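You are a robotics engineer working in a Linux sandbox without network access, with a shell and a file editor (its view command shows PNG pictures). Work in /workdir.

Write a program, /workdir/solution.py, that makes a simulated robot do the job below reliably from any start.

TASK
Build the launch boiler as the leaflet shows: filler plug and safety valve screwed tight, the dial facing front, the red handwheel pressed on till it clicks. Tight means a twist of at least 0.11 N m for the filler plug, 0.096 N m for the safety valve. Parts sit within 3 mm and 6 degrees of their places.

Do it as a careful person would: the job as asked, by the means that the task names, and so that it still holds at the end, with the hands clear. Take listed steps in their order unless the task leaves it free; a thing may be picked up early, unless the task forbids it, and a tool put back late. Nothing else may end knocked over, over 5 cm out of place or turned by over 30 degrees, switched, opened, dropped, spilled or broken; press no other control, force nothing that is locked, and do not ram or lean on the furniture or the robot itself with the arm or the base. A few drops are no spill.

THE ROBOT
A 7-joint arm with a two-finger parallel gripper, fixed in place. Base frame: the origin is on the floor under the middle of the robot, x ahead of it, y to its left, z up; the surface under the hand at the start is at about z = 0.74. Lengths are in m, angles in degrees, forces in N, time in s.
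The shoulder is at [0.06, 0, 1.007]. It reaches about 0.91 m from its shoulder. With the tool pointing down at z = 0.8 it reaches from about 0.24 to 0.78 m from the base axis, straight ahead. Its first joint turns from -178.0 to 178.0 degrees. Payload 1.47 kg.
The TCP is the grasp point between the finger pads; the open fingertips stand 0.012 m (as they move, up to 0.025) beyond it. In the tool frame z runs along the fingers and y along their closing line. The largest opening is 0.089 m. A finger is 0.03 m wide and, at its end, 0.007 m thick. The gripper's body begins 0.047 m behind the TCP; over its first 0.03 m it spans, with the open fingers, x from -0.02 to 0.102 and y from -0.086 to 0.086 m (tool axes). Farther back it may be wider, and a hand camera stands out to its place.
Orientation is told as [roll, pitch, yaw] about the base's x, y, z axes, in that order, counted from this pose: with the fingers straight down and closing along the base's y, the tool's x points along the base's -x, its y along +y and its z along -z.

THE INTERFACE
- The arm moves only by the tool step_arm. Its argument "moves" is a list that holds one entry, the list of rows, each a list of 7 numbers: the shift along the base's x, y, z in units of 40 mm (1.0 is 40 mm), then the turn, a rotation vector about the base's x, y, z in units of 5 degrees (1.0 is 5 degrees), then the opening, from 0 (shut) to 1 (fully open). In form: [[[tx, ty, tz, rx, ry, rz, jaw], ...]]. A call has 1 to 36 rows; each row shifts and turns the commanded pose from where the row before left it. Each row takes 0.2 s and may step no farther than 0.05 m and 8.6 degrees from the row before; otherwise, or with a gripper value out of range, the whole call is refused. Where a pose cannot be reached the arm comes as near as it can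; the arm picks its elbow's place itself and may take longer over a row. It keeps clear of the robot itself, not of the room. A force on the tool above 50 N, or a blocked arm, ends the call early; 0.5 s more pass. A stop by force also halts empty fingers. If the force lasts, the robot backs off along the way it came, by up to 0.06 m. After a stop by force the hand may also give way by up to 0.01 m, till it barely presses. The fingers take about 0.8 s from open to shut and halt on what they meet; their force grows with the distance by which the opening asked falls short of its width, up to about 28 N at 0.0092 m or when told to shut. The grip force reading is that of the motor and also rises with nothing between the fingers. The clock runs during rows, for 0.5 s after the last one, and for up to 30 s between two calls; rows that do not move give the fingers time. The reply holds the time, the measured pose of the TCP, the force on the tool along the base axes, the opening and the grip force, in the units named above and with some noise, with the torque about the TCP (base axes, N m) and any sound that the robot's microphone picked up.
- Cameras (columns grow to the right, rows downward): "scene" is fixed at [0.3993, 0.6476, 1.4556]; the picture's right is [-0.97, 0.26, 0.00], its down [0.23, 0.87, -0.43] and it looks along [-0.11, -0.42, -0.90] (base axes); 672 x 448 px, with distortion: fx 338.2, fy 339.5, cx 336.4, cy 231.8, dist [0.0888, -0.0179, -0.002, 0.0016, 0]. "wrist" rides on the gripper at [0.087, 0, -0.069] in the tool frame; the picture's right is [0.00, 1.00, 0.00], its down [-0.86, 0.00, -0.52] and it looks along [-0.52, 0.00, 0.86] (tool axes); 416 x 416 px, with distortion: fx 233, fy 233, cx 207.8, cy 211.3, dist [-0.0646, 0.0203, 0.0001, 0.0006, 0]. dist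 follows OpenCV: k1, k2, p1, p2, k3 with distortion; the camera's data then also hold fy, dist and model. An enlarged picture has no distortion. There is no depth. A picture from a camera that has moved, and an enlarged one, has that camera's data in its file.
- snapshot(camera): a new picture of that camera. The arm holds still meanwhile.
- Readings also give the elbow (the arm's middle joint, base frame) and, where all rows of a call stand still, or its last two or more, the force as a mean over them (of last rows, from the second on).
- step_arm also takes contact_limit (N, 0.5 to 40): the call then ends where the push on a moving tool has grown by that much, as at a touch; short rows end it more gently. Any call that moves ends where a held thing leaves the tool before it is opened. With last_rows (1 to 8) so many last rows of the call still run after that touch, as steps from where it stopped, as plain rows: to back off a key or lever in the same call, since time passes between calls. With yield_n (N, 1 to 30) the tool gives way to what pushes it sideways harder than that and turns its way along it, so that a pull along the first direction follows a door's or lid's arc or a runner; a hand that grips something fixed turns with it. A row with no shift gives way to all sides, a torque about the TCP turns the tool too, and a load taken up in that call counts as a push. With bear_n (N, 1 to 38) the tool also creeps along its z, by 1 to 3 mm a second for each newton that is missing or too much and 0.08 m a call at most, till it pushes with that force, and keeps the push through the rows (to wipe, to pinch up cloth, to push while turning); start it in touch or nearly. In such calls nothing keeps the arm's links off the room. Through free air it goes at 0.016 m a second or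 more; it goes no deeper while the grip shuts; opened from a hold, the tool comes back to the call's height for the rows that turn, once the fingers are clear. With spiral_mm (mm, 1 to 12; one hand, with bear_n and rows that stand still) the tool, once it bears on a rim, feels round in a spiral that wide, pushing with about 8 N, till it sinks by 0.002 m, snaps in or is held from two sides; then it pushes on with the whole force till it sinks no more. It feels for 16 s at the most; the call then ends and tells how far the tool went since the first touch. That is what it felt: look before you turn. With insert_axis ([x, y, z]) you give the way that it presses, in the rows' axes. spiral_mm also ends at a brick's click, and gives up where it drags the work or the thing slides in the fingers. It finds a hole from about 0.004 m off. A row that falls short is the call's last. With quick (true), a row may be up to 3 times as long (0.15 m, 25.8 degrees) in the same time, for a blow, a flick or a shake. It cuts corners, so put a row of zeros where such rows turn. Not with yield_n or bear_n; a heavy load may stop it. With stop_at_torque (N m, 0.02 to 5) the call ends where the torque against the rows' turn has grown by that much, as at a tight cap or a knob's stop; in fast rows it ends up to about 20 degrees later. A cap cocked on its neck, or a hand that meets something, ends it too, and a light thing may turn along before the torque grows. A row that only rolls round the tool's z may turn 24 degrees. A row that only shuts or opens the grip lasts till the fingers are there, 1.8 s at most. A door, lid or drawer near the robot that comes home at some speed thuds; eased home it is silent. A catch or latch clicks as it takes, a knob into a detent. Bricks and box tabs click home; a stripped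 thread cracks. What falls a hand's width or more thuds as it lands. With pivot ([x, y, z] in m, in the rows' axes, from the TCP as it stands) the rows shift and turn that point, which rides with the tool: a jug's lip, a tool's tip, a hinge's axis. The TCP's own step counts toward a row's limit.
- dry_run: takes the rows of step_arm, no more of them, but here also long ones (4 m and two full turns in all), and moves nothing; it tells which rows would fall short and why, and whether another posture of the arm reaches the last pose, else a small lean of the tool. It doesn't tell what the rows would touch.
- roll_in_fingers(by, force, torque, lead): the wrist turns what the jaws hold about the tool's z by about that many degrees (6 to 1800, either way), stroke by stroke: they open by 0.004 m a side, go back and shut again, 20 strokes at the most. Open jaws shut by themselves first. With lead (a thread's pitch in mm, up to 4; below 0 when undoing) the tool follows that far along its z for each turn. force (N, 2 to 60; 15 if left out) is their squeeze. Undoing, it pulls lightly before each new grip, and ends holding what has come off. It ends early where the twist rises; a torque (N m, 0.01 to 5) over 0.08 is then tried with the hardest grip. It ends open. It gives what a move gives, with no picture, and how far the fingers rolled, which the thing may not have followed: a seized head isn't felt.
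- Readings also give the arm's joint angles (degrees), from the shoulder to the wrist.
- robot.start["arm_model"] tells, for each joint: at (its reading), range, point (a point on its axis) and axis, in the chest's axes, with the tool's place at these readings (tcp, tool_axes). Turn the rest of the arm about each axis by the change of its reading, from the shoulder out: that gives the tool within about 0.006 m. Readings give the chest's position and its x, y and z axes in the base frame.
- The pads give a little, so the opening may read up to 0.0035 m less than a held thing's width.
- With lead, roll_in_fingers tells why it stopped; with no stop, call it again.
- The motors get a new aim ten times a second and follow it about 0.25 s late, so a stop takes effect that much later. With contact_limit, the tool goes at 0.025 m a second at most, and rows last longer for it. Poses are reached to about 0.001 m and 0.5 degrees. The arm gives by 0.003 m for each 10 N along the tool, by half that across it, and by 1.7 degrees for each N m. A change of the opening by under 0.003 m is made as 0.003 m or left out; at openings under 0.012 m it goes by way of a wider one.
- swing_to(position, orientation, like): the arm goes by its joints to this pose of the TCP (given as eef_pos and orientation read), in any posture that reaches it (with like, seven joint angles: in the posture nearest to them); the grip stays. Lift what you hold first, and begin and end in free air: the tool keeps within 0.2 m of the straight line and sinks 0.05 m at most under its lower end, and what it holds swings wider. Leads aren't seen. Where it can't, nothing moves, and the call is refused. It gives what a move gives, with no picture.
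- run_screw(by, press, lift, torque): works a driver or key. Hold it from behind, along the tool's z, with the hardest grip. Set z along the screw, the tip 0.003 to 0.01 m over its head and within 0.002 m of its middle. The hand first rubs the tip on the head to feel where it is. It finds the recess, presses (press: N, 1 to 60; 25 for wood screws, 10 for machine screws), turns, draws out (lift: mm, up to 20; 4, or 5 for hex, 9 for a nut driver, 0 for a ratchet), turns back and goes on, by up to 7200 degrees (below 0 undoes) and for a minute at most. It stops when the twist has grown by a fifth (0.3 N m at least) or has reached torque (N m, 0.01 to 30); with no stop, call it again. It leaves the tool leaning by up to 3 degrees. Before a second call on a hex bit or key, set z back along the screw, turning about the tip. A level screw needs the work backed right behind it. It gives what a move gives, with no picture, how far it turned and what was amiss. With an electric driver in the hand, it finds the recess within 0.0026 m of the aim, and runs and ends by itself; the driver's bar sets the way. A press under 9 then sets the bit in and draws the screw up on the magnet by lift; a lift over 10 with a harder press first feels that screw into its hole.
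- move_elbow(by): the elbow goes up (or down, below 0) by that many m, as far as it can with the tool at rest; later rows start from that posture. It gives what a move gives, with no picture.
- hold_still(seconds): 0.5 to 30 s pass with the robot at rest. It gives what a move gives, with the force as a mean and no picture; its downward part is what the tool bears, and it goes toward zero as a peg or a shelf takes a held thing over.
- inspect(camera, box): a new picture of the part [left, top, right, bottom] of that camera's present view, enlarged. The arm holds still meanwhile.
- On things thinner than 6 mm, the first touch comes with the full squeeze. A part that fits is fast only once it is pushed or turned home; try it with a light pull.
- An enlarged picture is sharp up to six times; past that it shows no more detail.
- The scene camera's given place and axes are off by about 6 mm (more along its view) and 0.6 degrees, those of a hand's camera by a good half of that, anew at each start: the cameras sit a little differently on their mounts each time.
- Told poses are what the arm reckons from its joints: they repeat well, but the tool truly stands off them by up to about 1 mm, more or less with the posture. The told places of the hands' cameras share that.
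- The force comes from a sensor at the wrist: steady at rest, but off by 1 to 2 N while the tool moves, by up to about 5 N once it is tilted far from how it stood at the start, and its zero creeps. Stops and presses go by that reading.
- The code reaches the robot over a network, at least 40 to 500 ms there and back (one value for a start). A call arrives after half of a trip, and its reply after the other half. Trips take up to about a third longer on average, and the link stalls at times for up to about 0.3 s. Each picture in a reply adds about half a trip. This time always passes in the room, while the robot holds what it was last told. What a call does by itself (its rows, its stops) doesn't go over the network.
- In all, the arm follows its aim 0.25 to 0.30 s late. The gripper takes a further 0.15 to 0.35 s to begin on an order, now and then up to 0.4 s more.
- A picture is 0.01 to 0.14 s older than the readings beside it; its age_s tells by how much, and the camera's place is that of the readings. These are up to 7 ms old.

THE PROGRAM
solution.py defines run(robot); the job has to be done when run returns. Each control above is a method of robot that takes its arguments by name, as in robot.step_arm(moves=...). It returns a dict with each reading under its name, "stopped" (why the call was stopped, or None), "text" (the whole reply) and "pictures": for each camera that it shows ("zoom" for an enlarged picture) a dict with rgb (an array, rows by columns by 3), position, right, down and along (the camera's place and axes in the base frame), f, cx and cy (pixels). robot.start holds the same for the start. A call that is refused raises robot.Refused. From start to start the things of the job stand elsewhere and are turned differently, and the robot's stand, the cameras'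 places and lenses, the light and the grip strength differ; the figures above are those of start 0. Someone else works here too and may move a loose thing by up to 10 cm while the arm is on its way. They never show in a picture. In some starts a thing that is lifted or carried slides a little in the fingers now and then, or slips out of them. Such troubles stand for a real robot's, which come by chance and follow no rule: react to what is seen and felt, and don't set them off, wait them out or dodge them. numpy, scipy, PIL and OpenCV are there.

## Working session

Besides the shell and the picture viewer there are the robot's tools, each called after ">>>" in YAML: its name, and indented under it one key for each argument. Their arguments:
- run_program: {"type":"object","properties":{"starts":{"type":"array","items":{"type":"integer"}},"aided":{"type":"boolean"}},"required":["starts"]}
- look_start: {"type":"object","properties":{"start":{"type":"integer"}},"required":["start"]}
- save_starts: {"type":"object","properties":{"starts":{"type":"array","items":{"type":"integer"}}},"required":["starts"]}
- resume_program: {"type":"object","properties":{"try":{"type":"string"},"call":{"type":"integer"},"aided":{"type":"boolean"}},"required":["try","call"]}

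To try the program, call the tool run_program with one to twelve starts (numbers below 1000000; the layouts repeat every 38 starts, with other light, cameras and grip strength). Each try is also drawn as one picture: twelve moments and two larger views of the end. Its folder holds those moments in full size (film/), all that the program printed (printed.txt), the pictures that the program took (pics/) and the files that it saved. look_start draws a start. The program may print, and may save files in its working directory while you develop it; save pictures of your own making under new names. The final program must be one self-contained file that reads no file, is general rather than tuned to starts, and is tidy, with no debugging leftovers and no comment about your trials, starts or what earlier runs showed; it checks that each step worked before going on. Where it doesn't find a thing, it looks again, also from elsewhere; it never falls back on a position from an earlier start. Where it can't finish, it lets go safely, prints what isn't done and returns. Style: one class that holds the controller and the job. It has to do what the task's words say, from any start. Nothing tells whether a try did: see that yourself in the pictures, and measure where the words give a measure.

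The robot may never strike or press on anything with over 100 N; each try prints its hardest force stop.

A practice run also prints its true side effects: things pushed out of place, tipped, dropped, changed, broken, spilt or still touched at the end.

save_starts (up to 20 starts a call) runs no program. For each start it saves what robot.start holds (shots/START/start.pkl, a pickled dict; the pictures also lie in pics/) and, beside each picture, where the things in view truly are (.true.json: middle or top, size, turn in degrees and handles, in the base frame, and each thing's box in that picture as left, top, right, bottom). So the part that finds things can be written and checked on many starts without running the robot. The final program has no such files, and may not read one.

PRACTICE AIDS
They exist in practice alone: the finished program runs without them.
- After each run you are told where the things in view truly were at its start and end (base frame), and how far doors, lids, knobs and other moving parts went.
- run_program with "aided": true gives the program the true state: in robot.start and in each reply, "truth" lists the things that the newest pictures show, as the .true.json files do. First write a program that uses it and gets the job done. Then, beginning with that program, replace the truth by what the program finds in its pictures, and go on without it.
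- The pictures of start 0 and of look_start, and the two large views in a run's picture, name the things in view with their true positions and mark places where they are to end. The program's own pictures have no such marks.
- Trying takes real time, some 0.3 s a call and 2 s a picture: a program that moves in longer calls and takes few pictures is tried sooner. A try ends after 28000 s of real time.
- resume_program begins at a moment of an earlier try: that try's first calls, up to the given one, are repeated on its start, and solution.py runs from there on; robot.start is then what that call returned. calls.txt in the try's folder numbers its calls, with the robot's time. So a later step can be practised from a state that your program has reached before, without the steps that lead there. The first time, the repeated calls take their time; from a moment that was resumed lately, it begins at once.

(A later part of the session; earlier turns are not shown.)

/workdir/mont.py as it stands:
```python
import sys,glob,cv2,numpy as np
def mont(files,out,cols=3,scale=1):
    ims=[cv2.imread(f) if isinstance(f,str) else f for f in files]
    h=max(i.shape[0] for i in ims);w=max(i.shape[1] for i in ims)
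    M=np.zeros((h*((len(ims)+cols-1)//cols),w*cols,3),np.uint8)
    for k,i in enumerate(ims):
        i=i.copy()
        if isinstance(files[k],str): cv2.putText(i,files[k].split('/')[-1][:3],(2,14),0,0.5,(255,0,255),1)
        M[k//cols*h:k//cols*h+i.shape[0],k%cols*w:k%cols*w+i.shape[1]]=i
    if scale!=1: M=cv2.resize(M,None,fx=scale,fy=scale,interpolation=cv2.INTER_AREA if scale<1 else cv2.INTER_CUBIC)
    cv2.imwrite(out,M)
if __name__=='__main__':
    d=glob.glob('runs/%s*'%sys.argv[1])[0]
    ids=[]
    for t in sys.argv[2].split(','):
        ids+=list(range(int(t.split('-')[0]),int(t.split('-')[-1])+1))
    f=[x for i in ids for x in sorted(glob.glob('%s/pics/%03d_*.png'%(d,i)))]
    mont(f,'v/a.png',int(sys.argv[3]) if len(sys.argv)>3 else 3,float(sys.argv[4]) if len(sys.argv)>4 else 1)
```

>>> run_program:
  starts: [76,77,80,81,95,107,111,93]

```text
start 76: the program ran to its end; ended at 1286 s after 1080 calls; force stops 0; side effects: none; picture: runs/019_start76/film.png
truly, at the start (base frame, m): spirit burner middle [0.067, 0.491, 0.764], turned 10.0 degrees; ceramic wick middle [-0.01, 0.638, 0.748], turned -92.0 degrees; black boiler saddle middle [0.253, 0.642, 0.781], turned -45.0 degrees; pierced side shield middle [0.092, 0.601, 0.777], turned -45.0 degrees; ceramic wick middle [0.036, 0.62, 0.76], turned -162.0 degrees; black boiler saddle middle [0.212, 0.683, 0.781], turned -45.0 degrees; pierced side shield middle [0.129, 0.638, 0.777], turned -45.0 degrees; copper boiler barrel middle [0.265, 0.367, 0.793], turned -45.0 degrees; brass steam dome middle [0.566, 0.159, 0.773], turned 4.0 degrees; pressure dial middle [0.532, 0.274, 0.778], turned -45.0 degrees; black funnel middle [0.667, 0.398, 0.753], turned 127.0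 degrees; copper funnel top middle [0.467, 0.512, 0.762], turned -167.0 degrees; oil separator middle [0.015, 0.739, 0.758], turned 42.0 degrees; black separator top middle [0.467, 0.231, 0.765], turned 128.0 degrees; copper exhaust bend middle [0.429, 0.175, 0.777], turned -45.0 degrees; filler plug middle [0.488, 0.318, 0.765], turned -45.0 degrees
truly, at the end (base frame, m): spirit burner middle [0.337, 0.502, 0.776], turned -45.0 degrees; ceramic wick middle [0.32, 0.518, 0.79], turned 88.0 degrees; black boiler saddle middle [0.38, 0.458, 0.793], turned -45.0 degrees; pierced side shield middle [0.092, 0.601, 0.777], turned -45.0 degrees; ceramic wick middle [0.354, 0.485, 0.79], turned -157.0 degrees; black boiler saddle middle [0.293, 0.546, 0.793], turned -45.0 degrees; pierced side shield middle [0.13, 0.637, 0.783], turned -45.0 degrees; copper boiler barrel middle [0.265, 0.367, 0.793], turned -45.0 degrees; brass steam dome middle [0.566, 0.159, 0.773], turned 4.0 degrees; pressure dial middle [0.532, 0.274, 0.778], turned -45.0 degrees; black funnel middle [0.667, 0.398, 0.753], turned 127.0 degrees; copper funnel top middle [0.467, 0.512, 0.762], turned -167.0 degrees; oil separator middle [0.015, 0.739, 0.758], turned 42.0 degrees; black separator top middle [0.467, 0.23, 0.765], turned 128.0 degrees; copper exhaust bend middle [0.429, 0.175, 0.777], turned -45.0 degrees; filler plug middle [0.488, 0.318, 0.765], turned -45.0 degrees
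stopped in row 6: the held thing left the tool; the commanded pose is now the measured one; the shield 1 slipped out of the fingers; the shield 1 was not found x12; the shield 1 could not be put in its place; not done: shield 1, shield 2, barrel, plug, valve, dome, dial, wheel, separator, separator top, bend, funnel, funnel top 1080

start 77: the program ran to its end; ended at 2248 s after 1063 calls; force stops 0; side effects: none; picture: runs/019_start77/film.png
truly, at the start (base frame, m): spirit burner middle [0.291, 0.315, 0.764], turned -166.0 degrees; ceramic wick middle [0.399, 0.124, 0.76], turned -135.0 degrees; black boiler saddle middle [0.533, 0.175, 0.781], turned -90.0 degrees; pierced side shield middle [0.39, 0.26, 0.777], turned -90.0 degrees; ceramic wick middle [0.276, 0.239, 0.746], turned 91.0 degrees; black boiler saddle middle [0.533, 0.233, 0.781], turned -90.0 degrees; pierced side shield middle [0.442, 0.26, 0.777], turned -90.0 degrees; copper boiler barrel middle [0.347, -0.027, 0.793], turned -90.0 degrees; brass steam dome middle [0.388, -0.352, 0.773], turned 54.0 degrees; pressure dial middle [0.47, -0.283, 0.778], turned -90.0 degrees; black funnel middle [0.587, -0.209, 0.792], turned 37.0 degrees; copper funnel top middle [0.581, -0.148, 0.762], turned -84.0 degrees; oil separator middle [0.327, 0.138, 0.783], turned 126.0 degrees; black separator top middle [0.586, -0.058, 0.765], turned -59.0 degrees; copper exhaust bend middle [0.327, -0.28, 0.777], turned -90.0 degrees; filler plug middle [0.47, -0.22, 0.765], turned -90.0 degrees
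truly, at the end (base frame, m): black boiler saddle middle [0.493, -0.045, 0.793], turned -90.0 degrees; pierced side shield middle [0.462, 0.017, 0.789], turned -90.0 degrees; black boiler saddle middle [0.493, 0.08, 0.793], turned -90.0 degrees; pierced side shield middle [0.524, 0.017, 0.789], turned -90.0 degrees; copper boiler barrel middle [0.493, 0.003, 0.835], turned -90.0 degrees; brass steam dome middle [0.493, -0.029, 0.879], turned -135.0 degrees; pressure dial middle [0.492, 0.099, 0.881], turned -89.0 degrees; black funnel middle [0.587, -0.209, 0.792], turned 37.0 degrees; copper funnel top middle [0.581, -0.148, 0.762], turned -84.0 degrees; black separator top middle [0.493, -0.138, 0.832], turned 173.0 degrees; copper exhaust bend middle [0.465, -0.278, 0.762], turned 174.0 degrees; filler plug middle [0.492, 0.059, 0.868], turned 112.0 degrees; safety valve middle [0.493, 0.013, 0.873], turned 1.0 degrees; red handwheel middle [0.493, -0.029, 0.896], turned -76.0 degrees; grey boiler bedplate middle [0.493, -0.025, 0.763], turned -90.0 degrees; launch boiler board middle [0.445, -0.025, 0.76], turned -90.0 degrees
the wick 1 is no longer there; the bend slipped out of the fingers; there is no grip for the bend x12; the bend could not be put in its place; not done: bend, funnel, funnel top 1063

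start 80: the program ran to its end; ended at 4545 s after 2385 calls; force stops 0; side effects: none; picture: runs/019_start80/film.png
truly, at the start (base frame, m): spirit burner middle [0.25, 0.39, 0.764], turned -31.0 degrees; ceramic wick middle [0.301, 0.336, 0.76], turned 132.0 degrees; black boiler saddle middle [0.43, 0.536, 0.781], turned -45.0 degrees; pierced side shield middle [0.269, 0.495, 0.777], turned -45.0 degrees; ceramic wick middle [0.372, 0.395, 0.76], turned -34.0 degrees; black boiler saddle middle [0.389, 0.577, 0.781], turned -45.0 degrees; pierced side shield middle [0.305, 0.532, 0.777], turned -45.0 degrees; copper boiler barrel middle [0.442, 0.261, 0.793], turned -45.0 degrees; brass steam dome middle [0.851, 0.097, 0.754], turned 42.0 degrees; pressure dial middle [0.709, 0.168, 0.778], turned -45.0 degrees; black funnel middle [0.628, 0.429, 0.792], turned -168.0 degrees; copper funnel top middle [0.71, 0.384, 0.752], turned 130.0 degrees; oil separator middle [0.361, 0.638, 0.783], turned 82.0 degrees; black separator top middle [0.783, 0.261, 0.765], turned 114.0 degrees; copper exhaust bend middle [0.606, 0.069, 0.777], turned -45.0 degrees; filler plug middle [0.665, 0.212, 0.765], turned -45.0 degrees
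truly, at the end (base frame, m): spirit burner middle [0.514, 0.395, 0.776], turned -45.0 degrees; black boiler saddle middle [0.557, 0.351, 0.793], turned -45.0 degrees; pierced side shield middle [0.491, 0.373, 0.789], turned -45.0 degrees; ceramic wick middle [0.531, 0.379, 0.79], turned -78.0 degrees; black boiler saddle middle [0.469, 0.439, 0.793], turned 135.0 degrees; pierced side shield middle [0.536, 0.417, 0.789], turned -45.0 degrees; copper boiler barrel middle [0.524, 0.385, 0.835], turned -45.0 degrees; brass steam dome middle [0.548, 0.362, 0.879], turned -143.0 degrees; pressure dial middle [0.456, 0.452, 0.881], turned -44.0 degrees; black funnel middle [0.578, 0.332, 0.898], turned -159.0 degrees; copper funnel top middle [0.579, 0.332, 0.94], turned -178.0 degrees; oil separator middle [0.624, 0.285, 0.795], turned -85.0 degrees; black separator top middle [0.625, 0.285, 0.832], turned 120.0 degrees; copper exhaust bend middle [0.611, 0.299, 0.861], turned 134.0 degrees; filler plug middle [0.484, 0.424, 0.868], turned -8.0 degrees; safety valve middle [0.517, 0.392, 0.873], turned -136.0 degrees
the saddle 2 did not go in; the fingers missed the valve x12; the wheel seems to be out of its place x14; the saddle 1 seems to be out of its place; the wheel could not be put in its place; not done: wheel 2385

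start 81: the program ran to its end; ended at 2336 s after 1306 calls; force stops 0; side effects: none; picture: runs/019_start81/film.png
truly, at the start (base frame, m): spirit burner middle [0.063, 0.645, 0.76], turned -114.0 degrees; ceramic wick middle [0.313, 0.764, 0.748], turned 75.0 degrees; black boiler saddle middle [0.324, 0.642, 0.781], turned -45.0 degrees; pierced side shield middle [0.163, 0.601, 0.777], turned -45.0 degrees; ceramic wick middle [0.126, 0.542, 0.76], turned -134.0 degrees; black boiler saddle middle [0.283, 0.683, 0.781], turned -45.0 degrees; pierced side shield middle [0.199, 0.638, 0.777], turned -45.0 degrees; copper boiler barrel middle [0.335, 0.367, 0.793], turned -45.0 degrees; brass steam dome middle [0.564, 0.22, 0.773], turned 125.0 degrees; pressure dial middle [0.603, 0.274, 0.778], turned -45.0 degrees; black funnel middle [0.618, 0.362, 0.792], turned -90.0 degrees; copper funnel top middle [0.715, 0.415, 0.75], turned -5.0 degrees; oil separator middle [0.205, 0.75, 0.783], turned -74.0 degrees; black separator top middle [0.585, 0.491, 0.759], turned -124.0 degrees; copper exhaust bend middle [0.5, 0.175, 0.777], turned -45.0 degrees; filler plug middle [0.526, 0.299, 0.763], turned 120.0 degrees
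truly, at the end (base frame, m): black boiler saddle middle [0.452, 0.458, 0.793], turned -45.0 degrees; pierced side shield middle [0.386, 0.48, 0.789], turned -45.0 degrees; black boiler saddle middle [0.364, 0.545, 0.793], turned -45.0 degrees; pierced side shield middle [0.43, 0.524, 0.789], turned -45.0 degrees; copper boiler barrel middle [0.432, 0.477, 0.836], turned -45.0 degrees; copper funnel top middle [0.715, 0.415, 0.75], turned -5.0 degrees; oil separator middle [0.205, 0.749, 0.783], turned -74.0 degrees; black separator top middle [0.586, 0.491, 0.759], turned -125.0 degrees; copper exhaust bend middle [0.5, 0.174, 0.777], turned -45.0 degrees; filler plug middle [0.382, 0.53, 0.869], turned 78.0 degrees; grey boiler bedplate middle [0.437, 0.472, 0.763], turned -45.0 degrees; launch boiler board middle [0.403, 0.438, 0.76], turned -45.0 degrees; boiler leaflet middle [0.668, 0.655, 0.873], turned -57.0 degrees
the burner slipped out of the fingers; the plug did not go in; the boiler was not made out x11; the plug could not be put in its place; not done: plug, valve, dome, dial, wheel, separator, separator top, bend, funnel, funnel top 1306

start 95: the program ran to its end; ended at 1627 s after 593 calls; force stops 0; side effects: none; picture: runs/019_start95/film.png
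truly, at the start (base frame, m): spirit burner middle [0.217, 0.424, 0.764], turned -155.0 degrees; ceramic wick middle [0.245, 0.63, 0.76], turned 21.0 degrees; black boiler saddle middle [0.359, 0.607, 0.781], turned -45.0 degrees; pierced side shield middle [0.198, 0.566, 0.777], turned -45.0 degrees; ceramic wick middle [0.177, 0.645, 0.76], turned -155.0 degrees; black boiler saddle middle [0.318, 0.648, 0.781], turned -45.0 degrees; pierced side shield middle [0.235, 0.602, 0.777], turned -45.0 degrees; copper boiler barrel middle [0.371, 0.332, 0.793], turned -45.0 degrees; brass steam dome middle [0.587, 0.143, 0.773], turned 3.0 degrees; pressure dial middle [0.639, 0.238, 0.778], turned -45.0 degrees; black funnel middle [0.616, 0.425, 0.792], turned -104.0 degrees; copper funnel top middle [0.475, 0.225, 0.762], turned 121.0 degrees; oil separator middle [0.231, 0.699, 0.783], turned 98.0 degrees; black separator top middle [0.707, 0.33, 0.765], turned -58.0 degrees; copper exhaust bend middle [0.535, 0.139, 0.777], turned -45.0 degrees; filler plug middle [0.594, 0.283, 0.765], turned -45.0 degrees
truly, at the end (base frame, m): black boiler saddle middle [0.487, 0.423, 0.793], turned -45.0 degrees; pierced side shield middle [0.421, 0.445, 0.789], turned -45.0 degrees; black boiler saddle middle [0.399, 0.511, 0.793], turned -45.0 degrees; pierced side shield middle [0.465, 0.488, 0.789], turned -45.0 degrees; copper boiler barrel middle [0.453, 0.457, 0.835], turned -45.0 degrees; brass steam dome middle [0.587, 0.143, 0.773], turned 3.0 degrees; pressure dial middle [0.639, 0.238, 0.778], turned -45.0 degrees; black funnel middle [0.616, 0.425, 0.792], turned -104.0 degrees; copper funnel top middle [0.475, 0.225, 0.762], turned 121.0 degrees; oil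 separator middle [0.231, 0.699, 0.783], turned 98.0 degrees; black separator top middle [0.707, 0.33, 0.765], turned -57.0 degrees; copper exhaust bend middle [0.535, 0.139, 0.777], turned -45.0 degrees; filler plug middle [0.413, 0.497, 0.868], turned 154.0 degrees; safety valve middle [0.535, 0.215, 0.761], turned 65.0 degrees; red handwheel middle [0.684, 0.193, 0.757], turned -45.0 degrees; launch boiler board middle [0.438, 0.403, 0.76], turned -45.0 degrees
there is no grip for the valve x14; the valve could not be put in its place; not done: valve, dome, dial, wheel, separator, separator top, bend, funnel, funnel top 593

start 107: the program ran to its end; ended at 1710 s after 738 calls; force stops 0; side effects: none; picture: runs/019_start107/film.png
truly, at the start (base frame, m): spirit burner middle [0.393, 0.263, 0.764], turned -154.0 degrees; ceramic wick middle [0.482, 0.213, 0.76], turned 60.0 degrees; black boiler saddle middle [0.633, 0.275, 0.781], turned -90.0 degrees; pierced side shield middle [0.49, 0.36, 0.777], turned -90.0 degrees; ceramic wick middle [0.706, 0.449, 0.748], turned 41.0 degrees; black boiler saddle middle [0.633, 0.333, 0.781], turned -90.0 degrees; pierced side shield middle [0.542, 0.36, 0.777], turned -90.0 degrees; copper boiler barrel middle [0.447, 0.073, 0.793], turned -90.0 degrees; brass steam dome middle [0.745, -0.243, 0.754], turned -83.0 degrees; pressure dial middle [0.57, -0.183, 0.778], turned -90.0 degrees; black funnel middle [0.752, -0.184, 0.753], turned 84.0 degrees; copper funnel top middle [0.681, 0.059, 0.762], turned -14.0 degrees; oil separator middle [0.412, 0.497, 0.758], turned 180.0 degrees; black separator top middle [0.379, -0.081, 0.759], turned -107.0 degrees; copper exhaust bend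 middle [0.427, -0.18, 0.777], turned -90.0 degrees; filler plug middle [0.57, -0.12, 0.765], turned -90.0 degrees
truly, at the end (base frame, m): spirit burner middle [0.593, 0.117, 0.776], turned 90.0 degrees; black boiler saddle middle [0.593, 0.055, 0.793], turned -90.0 degrees; pierced side shield middle [0.562, 0.117, 0.789], turned -90.0 degrees; black boiler saddle middle [0.593, 0.179, 0.793], turned -90.0 degrees; copper boiler barrel middle [0.593, 0.102, 0.835], turned -89.0 degrees; brass steam dome middle [0.745, -0.243, 0.754], turned -83.0 degrees; pressure dial middle [0.57, -0.183, 0.778], turned -90.0 degrees; black funnel middle [0.752, -0.184, 0.753], turned 84.0 degrees; oil separator middle [0.412, 0.497, 0.758], turned 180.0 degrees; black separator top middle [0.378, -0.081, 0.759], turned -107.0 degrees; copper exhaust bend middle [0.427, -0.18, 0.777], turned -90.0 degrees; filler plug middle [0.593, 0.159, 0.868], turned 106.0 degrees; safety valve middle [0.492, -0.09, 0.76], turned 56.0 degrees; red handwheel middle [0.559, -0.303, 0.751], turned 51.0 degrees; grey boiler bedplate middle [0.593, 0.075, 0.763], turned -90.0 degrees; launch boiler board middle [0.545, 0.075, 0.76], turned -90.0 degrees
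the fingers missed the valve x13; the fingers met something on the way to the valve; the valve could not be put in its place; not done: valve, dome, dial, wheel, separator, separator top, bend, funnel, funnel top 738

start 111: the program ran to its end; ended at 1915 s after 798 calls; force stops 0; side effects: none; picture: runs/019_start111/film.png
truly, at the start (base frame, m): spirit burner middle [0.117, 0.445, 0.764], turned -105.0 degrees; ceramic wick middle [0.14, 0.509, 0.746], turned 47.0 degrees; black boiler saddle middle [0.395, 0.501, 0.781], turned -45.0 degrees; pierced side shield middle [0.233, 0.46, 0.777], turned -45.0 degrees; ceramic wick middle [0.383, 0.443, 0.76], turned 166.0 degrees; black boiler saddle middle [0.354, 0.542, 0.781], turned -45.0 degrees; pierced side shield middle [0.27, 0.496, 0.777], turned -45.0 degrees; copper boiler barrel middle [0.406, 0.226, 0.793], turned -45.0 degrees; brass steam dome middle [0.692, 0.008, 0.773], turned -92.0 degrees; pressure dial middle [0.674, 0.132, 0.778], turned -45.0 degrees; black funnel middle [0.762, 0.306, 0.753], turned 132.0 degrees; copper funnel top middle [0.614, 0.087, 0.762], turned 82.0 degrees; oil separator middle [0.411, 0.663, 0.758], turned 133.0 degrees; black separator top middle [0.519, 0.096, 0.765], turned 159.0 degrees; copper exhaust bend middle [0.571, 0.033, 0.777], turned -45.0 degrees; filler plug middle [0.629, 0.177, 0.765], turned -45.0 degrees
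truly, at the end (base frame, m): black boiler saddle middle [0.522, 0.317, 0.793], turned -45.0 degrees; pierced side shield middle [0.456, 0.338, 0.789], turned -45.0 degrees; black boiler saddle middle [0.434, 0.404, 0.793], turned -45.0 degrees; pierced side shield middle [0.5, 0.383, 0.789], turned -45.0 degrees; copper boiler barrel middle [0.489, 0.351, 0.835], turned -44.0 degrees; brass steam dome middle [0.692, 0.008, 0.773], turned -92.0 degrees; pressure dial middle [0.674, 0.132, 0.778], turned -45.0 degrees; black funnel middle [0.762, 0.306, 0.753], turned 132.0 degrees; copper funnel top middle [0.614, 0.087, 0.762], turned 82.0 degrees; oil separator middle [0.411, 0.663, 0.758], turned 133.0 degrees; black separator top middle [0.519, 0.096, 0.765], turned 159.0 degrees; copper exhaust bend middle [0.571, 0.033, 0.777], turned -45.0 degrees; filler plug middle [0.448, 0.39, 0.868], turned 33.0 degrees; safety valve middle [0.6, 0.16, 0.76], turned -43.0 degrees; red handwheel middle [0.731, 0.099, 0.757], turned -156.0 degrees; grey boiler bedplate middle [0.508, 0.331, 0.763], turned -45.0 degrees
the fingers missed the valve x14; the valve could not be put in its place; not done: valve, dome, dial, wheel, separator, separator top, bend, funnel, funnel top 798

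start 93: the program ran to its end; ended at 2652 s after 1261 calls; force stops 0; side effects: none; picture: runs/019_start93/film.png
truly, at the start (base frame, m): spirit burner middle [0.158, 0.541, 0.755], turned -137.0 degrees; ceramic wick middle [0.27, 0.269, 0.748], turned 135.0 degrees; black boiler saddle middle [0.395, 0.501, 0.781], turned -45.0 degrees; pierced side shield middle [0.233, 0.46, 0.777], turned -45.0 degrees; ceramic wick middle [0.106, 0.447, 0.76], turned 139.0 degrees; black boiler saddle middle [0.354, 0.542, 0.781], turned -45.0 degrees; pierced side shield middle [0.27, 0.496, 0.777], turned -45.0 degrees; copper boiler barrel middle [0.406, 0.226, 0.793], turned -45.0 degrees; brass steam dome middle [0.794, 0.118, 0.773], turned -176.0 degrees; pressure dial middle [0.674, 0.132, 0.778], turned -45.0 degrees; black funnel middle [0.694, 0.274, 0.792], turned -49.0 degrees; copper funnel top middle [0.594, 0.389, 0.762], turned -149.0 degrees; oil separator middle [0.255, 0.332, 0.783], turned 103.0 degrees; black separator top middle [0.619, 0.088, 0.765], turned -73.0 degrees; copper exhaust bend middle [0.571, 0.033, 0.777], turned -45.0 degrees; filler plug middle [0.663, 0.159, 0.763], turned 60.0 degrees
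truly, at the end (base frame, m): black boiler saddle middle [0.522, 0.317, 0.793], turned -45.0 degrees; pierced side shield middle [0.456, 0.338, 0.789], turned -45.0 degrees; black boiler saddle middle [0.434, 0.405, 0.793], turned -45.0 degrees; pierced side shield middle [0.5, 0.382, 0.789], turned -45.0 degrees; copper boiler barrel middle [0.488, 0.351, 0.835], turned -45.0 degrees; brass steam dome middle [0.794, 0.118, 0.773], turned -176.0 degrees; pressure dial middle [0.674, 0.132, 0.778], turned -45.0 degrees; black funnel middle [0.694, 0.274, 0.792], turned -49.0 degrees; copper funnel top middle [0.594, 0.389, 0.762], turned -149.0 degrees; oil separator middle [0.255, 0.332, 0.783], turned 103.0 degrees; black separator top middle [0.619, 0.088, 0.765], turned -73.0 degrees; copper exhaust bend middle [0.571, 0.033, 0.777], turned -45.0 degrees; filler plug middle [0.534, 0.096, 0.763], turned 126.0 degrees; safety valve middle [0.58, 0.127, 0.77], turned -45.0 degrees; red handwheel middle [0.77, 0.057, 0.75], turned -55.0 degrees; grey boiler bedplate middle [0.508, 0.331, 0.763], turned -45.0 degrees
the boiler was not made out x5; the plug slipped out of the fingers; the saddle 2 seems to be out of its place; the saddle 2 is no longer there x2; the saddle 2 was not made out; the fingers missed the saddle 2; there is no grip for the saddle 2 x9; the saddle 2 could not be put in its place; not done: saddle 2, plug, valve, dome, dial, wheel, separator, separator top, bend, funnel, funnel top 1261
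```

```bash
cd /workdir; cut -c1-220 runs/019_start76/log.txt | grep -v 'lower' | head -90
```

```text
lens [ 0.3 -1.3 -2.6] [ 0.09 -0.08  0.22] [336.6 501.  764.7] [0.73 0.69 0.55]
[71 66s p25] found burner (-183.4 -197.7 1.1 | 0.2 -45.3 55.1) s0.70 i0.86 o0.02
[71 66s p25] found funnel (306.9 121.2 2.2 | 92.2 87.8 -4.7) s0.71 i0.91 o0.10
[71 66s p25] found separator (-425.8 -58.0 7.6 | 91.2 -2.7 88.4) s0.67 i0.72 o0.00
[71 66s p25] found funnel top (85.2 99.5 0.1 | 0.4 56.7 40.6) s0.72 i0.87 o0.00
[71 66s p25] found separator top (284.3 -99.5 0.2 | 1.0 -85.5 45.7) s0.61 i0.71 o0.11
[71 66s p25] found dome (406.0 -79.6 0.5 | 0.9 -166.4 49.7) s0.69 i0.85 o0.02
[71 66s p25] found valve (237.7 -92.5 2.6 | 0.6 -138.7 63.6) s0.66 i0.74 o0.03
[71 66s p25] found dial (301.1 -21.7 -0.9 | 1.1 -129.0 0.9) s0.58 i0.77 o0.09
[71 66s p25] found plug (238.0 -22.5 2.3 | 1.8 -155.1 45.3) s0.88 i0.73 o0.05
[71 66s p25] found wick (-341.3 -148.7 -11.2 | 0.7 5.6 45.2) s0.64 i0.60 o0.07
[71 66s p25] found wick (-296.4 -128.6 16.6 | 168.0 -84.3 39.3) s0.60 i0.73 o0.06
[71 66s p25] found wheel (429.8 -4.1 -9.7 | 3.3 -132.7 44.1) s0.49 i0.93 o0.04
[77 112s p28] located burner (-182.3 -198.4 -0.1 | 0.4 125.6 55.1) s0.86 i0.90 o0.02 moved 1.7
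[77 112s p28] plan burner final cost 1.0 pitch 0 w30 open 43/43 tip [0.  0.  8.5] lean 0 0
[80 119s p29] hover (-182.1 -198.1 0.1 | 0.4 151.1 55.1) s0.86 last 0.85
[85 126s p29] grip w30.0 of 30.0 27.9 [-0.1 -0.4  0.2] [-0.1  0.1]
[89 135s p30] in hand s0.85 (0.1 0.4 -0.0 | -0.1 0.0 0.3)
[90 135s p31] assembly [-0.1 -0.2  0.1] yaw -0.05 bedplate [ 0. -0.  0.] s0.72 n550
[104 154s p31] seated (-0.0 1.0 0.4 | -0.1 -0.2 0.0) [-0.9 -0.9  5.2]
[112 172s p32] assembly [-0.1  0.1 -0.4] yaw 0.04 bedplate [-0.  0. -0.] s0.69 n687
[113 172s p33] sits burner (-0.0 0.1 0.1 | -1.1 -0.1 0.0) s0.74 n455
[113 172s p33] == done burner cpu 33
[119 190s p36] located wick 1 (-340.6 -150.9 -10.7 | 0.4 78.0 45.2) s0.89 i0.68 o0.00 moved 2.3
[119 190s p36] plan wick 1 final cost 2.9 pitch 0 w12 open 25/25 tip [-12.   0.   8.] lean 0 0
[122 202s p37] hover (-340.7 -150.2 -11.2 | 0.0 -91.1 45.2) s0.89 last 0.92
[127 210s p37] grip w12.0 of 12.0 27.9 [-0.2 -0.3  0.2] [ 0.3 -0.2]
[132 222s p38] in hand s0.83 (0.1 0.6 0.6 | 0.0 -0.0 -0.0)
[133 222s p39] assembly [0.  0.5 0.3] yaw -0.01 bedplate [ 0.  0. -0.] s0.69 n599 burner [-0.3 -0.1  0. ] s0.62 n425
[146 241s p39] seated (0.1 -0.3 -0.2 | 0.1 -0.0 -0.1) [-0.7 -1.2  3.5]
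[153 249s p40] assembly [-0.  -0.5 -0.3] yaw 0.01 bedplate [-0. -0.  0.] s0.74 n608 burner [ 0.5  0.6 -0. ] s0.69 n419
[154 249s p41] sits wick 1 (0.1 0.1 0.2 | -0.7 -0.4 -1.4) s0.95 n52
[154 249s p41] == done wick 1 cpu 40
[160 266s p44] located wick 2 (-295.7 -130.6 17.2 | 179.8 -95.2 39.9) s0.91 i0.72 o0.01 moved 0.7
[160 266s p44] plan wick 2 final cost 2.8 pitch 0 w12 open 25/25 tip [2. 0. 8.] lean 0 0
[164 285s p45] hover (-295.8 -130.2 16.5 | 180.0 35.9 39.9) s0.90 last 0.90
[172 296s p45] grip w12.0 of 12.0 27.5 [-0.3 -0.2  0.4] [0.1 0.4]
[176 306s p46] in hand s0.86 (0.2 0.0 0.6 | -0.0 -0.0 -0.0)
[177 306s p47] assembly [-0.2  0.3  0.7] yaw -0.02 bedplate [-0.  0. -0.] s0.64 n755 burner [ 0.  -0.3  0. ] s0.70 n538
[190 324s p47] seated (0.1 -0.4 -0.9 | 0.0 -0.3 -0.3) [-0.7 -1.   3.5]
[197 337s p48] assembly [ 0.3 -0.1 -0.5] yaw 0.06 bedplate [ 0.  0. -0.] s0.65 n691 burner [-0.3 -0.1 -0. ] s0.68 n376
[198 337s p49] sits wick 2 (-0.0 0.1 -0.0 | -0.7 0.2 2.9) s0.93 n52
[198 337s p49] == done wick 2 cpu 49
[204 354s p52] located saddle 1 (-158.1 39.7 -0.4 | 0.2 -115.8 -0.1) s0.90 i0.88 o0.12 moved 0.6
[204 354s p52] plan saddle 1 final cost 0.9 pitch 0 w12 open 25/25 tip [-0. 21. 27.] lean 0 0
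[207 364s p53] hover (-158.1 39.2 0.1 | 0.1 -174.2 -0.2) s0.92 last 0.96
[215 376s p53] grip w12.0 of 12.0 27.7 [-2.1  0.7  0.3] [-0.3 -0.7]
[219 384s p54] in hand s0.90 (0.2 0.1 0.6 | 0.2 0.0 -0.1)
[220 384s p55] assembly [-0.2  0.4  0.4] yaw -0.03 bedplate [-0.  0.  0.] s0.69 n707
[234 404s p55] seated (-0.3 0.2 -0.4 | 0.1 -0.1 -0.1) [-0.6 -0.6  5.1]
[241 417s p56] assembly [ 0.2 -0.6 -0.7] yaw 0.05 bedplate [ 0. -0. -0.] s0.64 n587
[242 417s p57] sits saddle 1 (-0.2 -0.2 -0.2 | -0.2 -0.3 -0.3) s0.79 n264
[242 417s p57] == done saddle 1 cpu 51
[248 435s p60] located saddle 2 (-216.2 39.4 -0.7 | 0.2 -158.2 -0.0) s0.91 i0.78 o0.07 moved 1.0
[248 435s p60] plan saddle 2 final cost 0.8 pitch 0 w72 open 85/85 tip [-0.  0. 27.] lean 0 0
[251 442s p61] hover (-215.7 39.3 0.1 | 0.2 -170.6 -0.1) s0.89 last 0.87
[257 451s p61] grip w72.0 of 72.0 28.6 [-0.3 -0.4  0.3] [-0.1  0.4]
[261 458s p62] in hand s0.85 (0.5 0.1 1.0 | -0.0 0.1 -0.2)
[262 458s p63] assembly [ 0.6 -0.6  0.2] yaw -0.02 bedplate [0. 0. 0.] s0.66 n632
[279 481s p63] seated (-1.0 1.3 -0.0 | 0.0 0.1 -0.2) [-0.7 -1.9  4.9]
[287 498s p64] assembly [-0.7  0.3 -0.3] yaw -0.00 bedplate [-0. -0. -0.] s0.68 n435
[288 498s p65] sits saddle 2 (-0.0 0.2 0.1 | -0.2 -0.3 -0.1) s0.83 n271
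[288 498s p65] == done saddle 2 cpu 52
[294 516s p68] located shield 1 (-243.0 -50.9 0.9 | 1.7 -88.2 0.1) s0.75 i0.60 o0.60 moved 0.9
[294 516s p68] plan shield 1 final cost 0.8 pitch 0 w4 open 17/17 tip [ 0.  0. 25.] lean 2 0
[297 523s p69] hover (-243.1 -50.2 0.4 | 1.9 -90.8 0.0) s0.77 last 0.97
[303 532s p69] grip w4.1 of 4.0 25.6 [-2.2 -1.4 -0.3] [0.3 0. ]
[306 537s p69] heard  thud
stopped in row 6: the held thing left the tool; the commanded pose is now the measured one
[306 537s p69] stopped: stopped in row 6: the held thing left the tool; the commanded pose is now the measured one [-0.7  0.  -0.1]
the shield 1 slipped out of the fingers
[310 548s p70] assembly [-0.   0.4 -0.1] yaw 0.03 bedplate [-0.  0. -0.] s0.66 n533
[311 548s p71] sits burner (0.0 0.2 -0.1 | -1.0 -0.8 -0.3) s0.70 n337
[312 548s p72] sits wick 1 (0.0 0.1 -0.1 | -0.3 -0.1 -0.2) s0.92 n52
[313 548s p73] sits wick 2 (-0.1 0.1 -0.3 | -0.7 -0.0 -0.2) s0.92 n52
[314 548s p74] sits saddle 1 (-0.3 -0.1 0.3 | 0.1 0.2 -0.3) s0.82 n266
[315 548s p75] sits saddle 2 (0.0 0.1 -0.3 | -0.3 -0.3 -0.0) s0.83 n261
the shield 1 was not found
the shield 1 was not found
the shield 1 was not found
the shield 1 was not found
the shield 1 was not found
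the shield 1 was not found
the shield 1 was not found
the shield 1 was not found
the shield 1 was not found
the shield 1 was not found
the shield 1 was not found
the shield 1 was not found
the shield 1 could not be put in its place
```

```bash
cd /workdir && cat dv.py; cut -c1-220 runs/019_start111/log.txt | grep -v 'lower' | sed -n '/== done plug/,$p' | head -30; cut -c1-220 runs/019_start80/log.txt | grep -v 'lower' | sed -n '/== done plug/,/== done valve/p' | tail -40
```

```text
import glob,pickle,json,sys,time
for _f in sorted(glob.glob('/workdir/src/[1-4]*.py')): exec(compile(open(_f).read(),_f,'exec'))
from mont import mont
np.set_printoptions(precision=2,suppress=True,linewidth=170)
def overlay(view,items,scale=1,crop=None,col=(0,255,0)):
    im=view.rgb[...,::-1].clip(0,255).astype(np.uint8); o=np.zeros(2)
    if crop is not None:
        c=project(view,crop[0]); h=crop[1]*view.f/np.linalg.norm(crop[0]-view.T[:3,3]); scale=crop[2]/(2*h); o=c-h
        im=cv2.warpAffine(im,np.array([[scale,0,-o[0]*scale],[0,scale,-o[1]*scale]]),(crop[2],crop[2]),flags=cv2.INTER_CUBIC)
    else: im=cv2.warpAffine(im,np.array([[scale,0,0],[0,scale,0.]]),(int(im.shape[1]*scale),int(im.shape[0]*scale)),flags=cv2.INTER_CUBIC)
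    for shape,T in items:
        p,t=edges_in_view(shape,T,view)
        for u in (project(view,moved(T,p))-o)*scale: cv2.circle(im,(int(u[0]*8),int(u[1]*8)),7,col,-1,cv2.LINE_AA,3)
    return im
def ortho(view,T,xr,yr,res,grid=5):
    "picture of plane z=0 of frame T with a mm grid"
    xs=np.arange(xr[0],xr[1],1/res); ys=np.arange(yr[1],yr[0],-1/res)
    P=np.stack([*np.meshgrid(xs,ys),np.zeros((len(ys),len(xs)))],-1)
    u=project(view,moved(T,P)).astype(np.float32)
    im=cv2.remap(view.rgb,u[...,0],u[...,1],cv2.INTER_CUBIC)[...,::-1].clip(0,255).astype(np.uint8).copy()
    for x in range(int(np.ceil(xr[0]/grid))*grid,int(xr[1]),grid):
        c=int(round((x-xr[0])*res))
        if x%(2*grid)==0: cv2.putText(im,str(x),(c-8,10),0,0.33,(255,255,0),1)
        for y in range(int(np.ceil(yr[0]/grid))*grid,int(yr[1]),grid):
            r=int(round((yr[1]-y)*res)); im[max(r-1,0):r+1,max(c-1,0):c+1]=(255,255,0) if (x%(2*grid)==0 and y%(2*grid)==0) else (255,0,255)
            if y%(2*grid)==0 and c<grid*res+1: cv2.putText(im,str(y),(0,r+3),0,0.33,(255,255,0),1)
    return im
def show(T): return np.r_[T[:3,3],Rotation.from_matrix(T[:3,:3]).as_euler('xyz',degrees=True)]
def all_edges(shape,eye):
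    global hidden
    h=hidden; hidden=lambda s,e,p,slack=0: np.zeros(len(p),bool)
    try: r=visible_edges(shape,eye,10**6)
    finally: hidden=h
    return r
def fitdims(build,par,inst,reaches=(2,1.5,1,0.7,0.5,0.4,0.4),sig=1.5):
    "inst: [T,views,give]"
    keys=list(par); x0=np.array([par[k] for k in keys],float); x=x0.copy(); n=len(keys)
    mk=lambda x: build(SimpleNamespace(**dict(zip(keys,x))))
    for reach in reaches:
        sh=mk(x); per=[mk(x+0.003*np.eye(n)[i]) for i in range(n)]
        H=np.zeros((n+6*len(inst),)*2); g=np.zeros(len(H)); H[:n,:n]=np.eye(n)/sig**2; g[:n]=(x0-x)/sig**2
        for k,it in enumerate(inst):
            it[0]=fit(sh,it[0],it[1],(reach,),it[2]); T=it[0]
            cols=np.r_[0:n,n+6*k:n+6*k+6]; H[cols[n:],cols[n:]]+=1/np.r_[it[2][:3],np.radians(it[2][3:])]**2
            for v in it[1]:
                eye=moved(inverse(T),v.T[:3,3]); p,t=all_edges(sh,eye)
                ok=~hidden(sh,eye,p)&in_sight(v,moved(T,p))&(np.linalg.norm(np.cross(t,unit(p-eye)),axis=1)>0.25)
                if ok.sum()<6: continue
                m=match_edges(v,T,p[ok],t[ok],reach); J=np.zeros((ok.sum(),n))
                for i in range(n):
                    q=all_edges(per[i],eye)[0]; e=0.003
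                    if len(q)!=len(p): q=all_edges(mk(x-0.003*np.eye(n)[i]),eye)[0]; e=-0.003
                    if len(q)==len(p): J[:,i]=((q-p)[ok]/e*m.by_thing[:,:3]).sum(1)
                J=np.c_[J,m.by_thing]; w=robust(m,reach)/(0.4+m.pixel_size)**2
                H[np.ix_(cols,cols)]+=(J.T*w)@J; g[cols]+=(J.T*w)@m.gaps
        d=np.linalg.solve(H,g); x+=d[:n]
        for k,it in enumerate(inst): it[0]=nudged(it[0],d[n+6*k:n+6*k+6])
    sd=np.sqrt(np.diag(np.linalg.inv(H)))[:n]
    print(' '.join('%s=%.1f%s'%(k,v,'?' if s>0.4 else '') for k,v,s in zip(keys,x,sd)),'| sup',[round(float(edge_support(mk(x),it[0],it[1])[0]),2) for it in inst])
    return mk(x)
def multistart(shape,c,views,tilt,n=24,give=(8,8,8,20,20,20)):
    best=[]
    for a in np.arange(n)*360/n:
        T=pose(c)@turn(Z,a)@turn(Y,tilt)@pose(-shape.middle)
        T=fit(shape,T,views,(5,4,3,2,1.2,0.7),give); best.append((edge_support(shape,T,views)[0],a,T))
    return max(best,key=lambda b:b[0])[2]
def stream(run):
    f=open(glob.glob('/workdir/runs/%s/log.pkl'%run)[0],'rb'); out=[]
    while 1:
        try: out.append(pickle.load(f))
        except EOFError: return out
def as_view(k,lens=None):
    p=dict(k['picture'])
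    if p['rgb'].ndim<3: p['rgb']=cv2.imdecode(p['rgb'],1)
    v=make_view(p,k['lens'] if lens is None else lens); v.rgb=p['rgb'].clip(0,255).astype(np.uint8); v.tool=k['tool']; v.width=k['width']; v.tag=k['tag']; v.k=k
    v.blockers=[(hand_model(round(v.width,1)),v.tool)]; return v
def load(run,lens=None,tags=None):
    S=stream(run); d=S[-1]
    kept=d.pop('kept') if 'kept' in d else [k for k in S if 'picture' in k]
    return d,[as_view(k,d['lens'] if lens is None else lens) for k in kept if tags is None or k['tag'].startswith(tags)]
KIND={'ceramic wick':'wick','spirit burner':'burner','brass steam dome':'dome','pressure dial':'dial','black funnel':'funnel','copper funnel top':'funnel top','oil separator':'separator','black separator top':'separator top','filler plug':'plug','black boiler saddle':'saddle','pierced side shield':'shield','copper boiler barrel':'barrel','copper exhaust bend':'bend'}
def truth(s):
    from tab import T
    return [(KIND[x['name']],np.array(x['centre'])*1000,x['tilt'],x['yaw']) for x in T[s%38]]
def survey(s,steady=True):
    d,vs=load('*_start%d'%s if s not in (0,2,3,4,5,7,10,17,20,27,32,35) else '013_start%d'%s,tags='sweep'); B=d['things']['board']; wide=vs[1::2]; vs=vs[::2]
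    wood=wood_tone(vs,B)
    for v in vs+wide: v.paints=paint_maps(v,wood)
    if steady:
        for v in vs: fit_lens([[SHAPES['board'],B,[v],(1e-3,)*6],[SHAPES['bedplate'],d['things']['bedplate'],[v],(1e-3,)*6]],[v],d['lens'],(4,2.5,1.5,1),(0.7,0.15))
    return d,B,vs,wide
[520 1148s p103] == done plug cpu 76
[526 1169s p106] located valve (240.4 -37.5 8.2 | 90.9 -90.3 -2.5) s0.77 i0.85 o0.05 moved 1.1
[526 1169s p106] plan valve final cost 8.0 pitch 45 w15 open 28/28 tip [5.6 0.  6.3] lean 46 45
[529 1180s p107] hover (240.6 -37.8 7.9 | 90.6 -90.0 -1.4) s0.75 last 0.79
[537 1194s p107] grip w18.4 of 15.2 27.9 [ 2.  -1.  -0.6] [-0.3 -0.1]
the fingers missed the valve
[547 1226s p110] located valve (239.4 -37.5 8.6 | 91.5 -88.9 -175.8) s0.80 i0.84 o0.05 moved 0.9
[547 1226s p110] plan valve final cost 7.9 pitch 52 w15 open 28/28 tip [3.8 0.  5.8] lean 39 53
[550 1237s p111] hover (239.5 -37.9 8.6 | 91.3 -89.0 -176.3) s0.80 last 0.86
[557 1249s p111] grip w18.4 of 15.2 28.1 [ 1.6 -1.  -0.4] [-0.1  0.1]
the fingers missed the valve
[566 1278s p114] located valve (237.9 -37.6 8.9 | 91.9 -88.2 -1.0) s0.78 i0.84 o0.05 moved 1.3
[566 1278s p114] plan valve final cost 8.1 pitch 45 w15 open 28/28 tip [5.6 0.  6.3] lean 47 45
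[569 1289s p115] hover (237.9 -37.9 8.9 | 92.0 -88.1 -1.1) s0.77 last 0.82
[575 1300s p115] grip w18.4 of 15.2 27.8 [ 1.9 -1.6 -0.6] [ 0.  -0.3]
the fingers missed the valve
[585 1331s p118] located valve (237.0 -37.5 8.3 | 91.0 -88.9 -0.4) s0.79 i0.84 o0.05 moved 1.3
[585 1331s p118] plan valve final cost 8.3 pitch 60 w15 open 28/28 tip [1.  0.  7.2] lean 31 60
[589 1351s p119] hover (236.9 -37.5 8.9 | 91.1 -89.0 -0.6) s0.79 last 0.81
[597 1364s p119] grip w18.4 of 15.2 27.7 [ 1.5 -0.8 -0.5] [0.5 0.6]
the fingers missed the valve
[606 1389s p122] located valve (236.2 -38.9 8.5 | 90.9 -89.5 -1.8) s0.78 i0.82 o0.05 moved 1.7
[606 1389s p122] plan valve final cost 8.4 pitch 52 w15 open 28/28 tip [3.8 0.  5.8] lean 38 53
[609 1400s p123] hover (236.3 -39.3 8.3 | 90.9 -89.1 -1.1) s0.76 last 0.80
[617 1414s p123] grip w18.4 of 15.2 27.9 [ 1.7 -1.2 -0.6] [-0.5  0.9]
the fingers missed the valve
[626 1443s p126] located valve (235.6 -39.0 8.6 | 91.0 -89.6 -2.1) s0.77 i0.83 o0.05 moved 0.9
[626 1443s p126] plan valve final cost 8.5 pitch 60 w15 open 28/28 tip [1.  0.  7.2] lean 31 60
[630 1461s p127] hover (235.4 -39.0 8.7 | 90.5 -89.3 -0.4) s0.76 last 0.77
[635 1470s p127] grip w18.4 of 15.2 27.8 [ 1.4 -1.1 -0.4] [ 0.2 -0.1]
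[887 1772s p152] hover (202.2 -85.7 7.9 | 88.7 18.7 111.4) s0.75 last 0.78
[893 1782s p152] grip w18.4 of 15.2 27.5 [-0.4 -0.5 -0.5] [-0.3  0.2]
the fingers missed the valve
[902 1804s p155] located valve (202.3 -85.8 7.9 | 89.6 18.7 108.0) s0.74 i0.89 o0.04 moved 0.6
[902 1804s p155] plan valve via cost 4.0 pitch 90 w15 open 28/28 tip [-5.   0.   0.5] lean 0 0
[906 1823s p156] hover (202.1 -85.5 7.3 | 88.5 18.7 106.4) s0.74 last 0.80
[911 1831s p156] grip w18.4 of 15.2 27.4 [-0.3 -0.2 -0.6] [0.2 0.4]
the fingers missed the valve
[920 1854s p159] located valve (201.8 -85.5 8.4 | 89.4 18.1 -73.1) s0.72 i0.89 o0.05 moved 0.7
[920 1854s p159] plan valve via cost 3.9 pitch 68 w15 open 28/28 tip [-0.1  0.   1. ] lean 22 23
[924 1872s p160] hover (201.9 -85.6 8.2 | 89.3 18.2 -73.0) s0.71 last 0.69
[930 1881s p160] grip w18.4 of 15.2 27.6 [-1.  -0.6 -0.3] [0.  0.2]
the fingers missed the valve
[939 1904s p163] located valve (202.1 -85.2 8.4 | 90.1 17.8 108.0) s0.73 i0.89 o0.04 moved 0.4
[939 1904s p163] plan valve via cost 3.9 pitch 98 w15 open 28/28 tip [-4.9  0.   1. ] lean 7 8
[943 1924s p164] hover (202.0 -85.3 7.9 | 88.7 18.0 106.2) s0.72 last 0.76
[949 1933s p164] grip w16.3 of 15.2 28.1 [-1.   1.5  3.8] [ 0.  -0.1]
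[954 1947s p165] in hand s0.81 (-2.0 -0.4 3.6 | 0.1 0.9 -0.6)
[981 1997s p168] located valve (-221.8 -139.2 7.5 | 89.2 -163.4 -71.6) s0.77 i0.87 o0.05 moved 3.6
[981 1997s p168] plan valve final cost 5.4 pitch 45 w15 open 28/28 tip [5.6 0.  6.3] lean 44 45
[984 2005s p169] hover (-221.9 -139.1 8.2 | 89.5 -163.5 -72.3) s0.77 last 0.86
[989 2013s p169] grip w18.4 of 15.2 28.2 [ 0.3  0.8 -0.6] [ 0.2 -0.3]
the fingers missed the valve
[999 2042s p172] located valve (-222.1 -138.9 7.4 | 89.3 -163.3 105.8) s0.76 i0.86 o0.05 moved 1.1
[999 2042s p172] plan valve final cost 5.5 pitch 30 w15 open 28/28 tip [8.  0.  6.3] lean 59 30
[1002 2055s p173] hover (-222.5 -139.3 7.3 | 89.1 -163.0 105.7) s0.75 last 0.76
[1009 2067s p173] grip w18.4 of 15.2 28.2 [ 0.4  1.1 -1. ] [ 0.3 -0.1]
the fingers missed the valve
[1018 2088s p176] located valve (-222.1 -138.6 7.9 | 89.4 -162.5 106.2) s0.75 i0.87 o0.05 moved 0.7
[1018 2088s p176] plan valve final cost 5.6 pitch 30 w12 open 25/25 tip [ 8.2  0.  18.7] lean 59 30
[1021 2100s p177] hover (-222.6 -139.0 7.9 | 89.6 -162.3 106.8) s0.69 last 0.65
[1027 2110s p177] grip w12.0 of 11.8 28.2 [ 0.3  1.  -0.8] [-0.2 -0.2]
[1031 2121s p178] in hand s0.47 (-0.0 -0.6 -0.3 | 0.0 0.0 -0.0)
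[1032 2121s p179] assembly [-0.4  0.1  0.4] yaw 0.09 bedplate [ 0.  0. -0.] s0.60 n43 barrel [-0.9 -0.   0. ] s0.64 n573
[1044 2139s p179] seated (0.5 0.3 -0.0 | -0.1 0.2 0.0) [-0.8 -0.8  4.5]
[1051 2148s p180] assembly [ 0.5 -1.  -0.2] yaw 0.02 bedplate [ 0. -0.  0.] s0.39 n309 barrel [-0.4 -0.  -0. ] s0.52 n564
[1052 2148s p181] sits valve (0.0 0.1 0.8 | 0.0 -0.2 -11.4) s0.74 n152
[1056 2161s p182] assembly [ 0.2  0.9 -0. ] yaw -0.02 bedplate [-0.  0. -0.] s0.62 n151 barrel [ 0.3 -0.   0. ] s0.57 n397
[1060 2238s p182] roll (-0.2 -0.8 4.3 | 0.2 -0.6 119.9) 55.1 the twist at the wrist rose to the torque asked for 1073.0 
[1063 2242s p182] == done valve cpu 184
```

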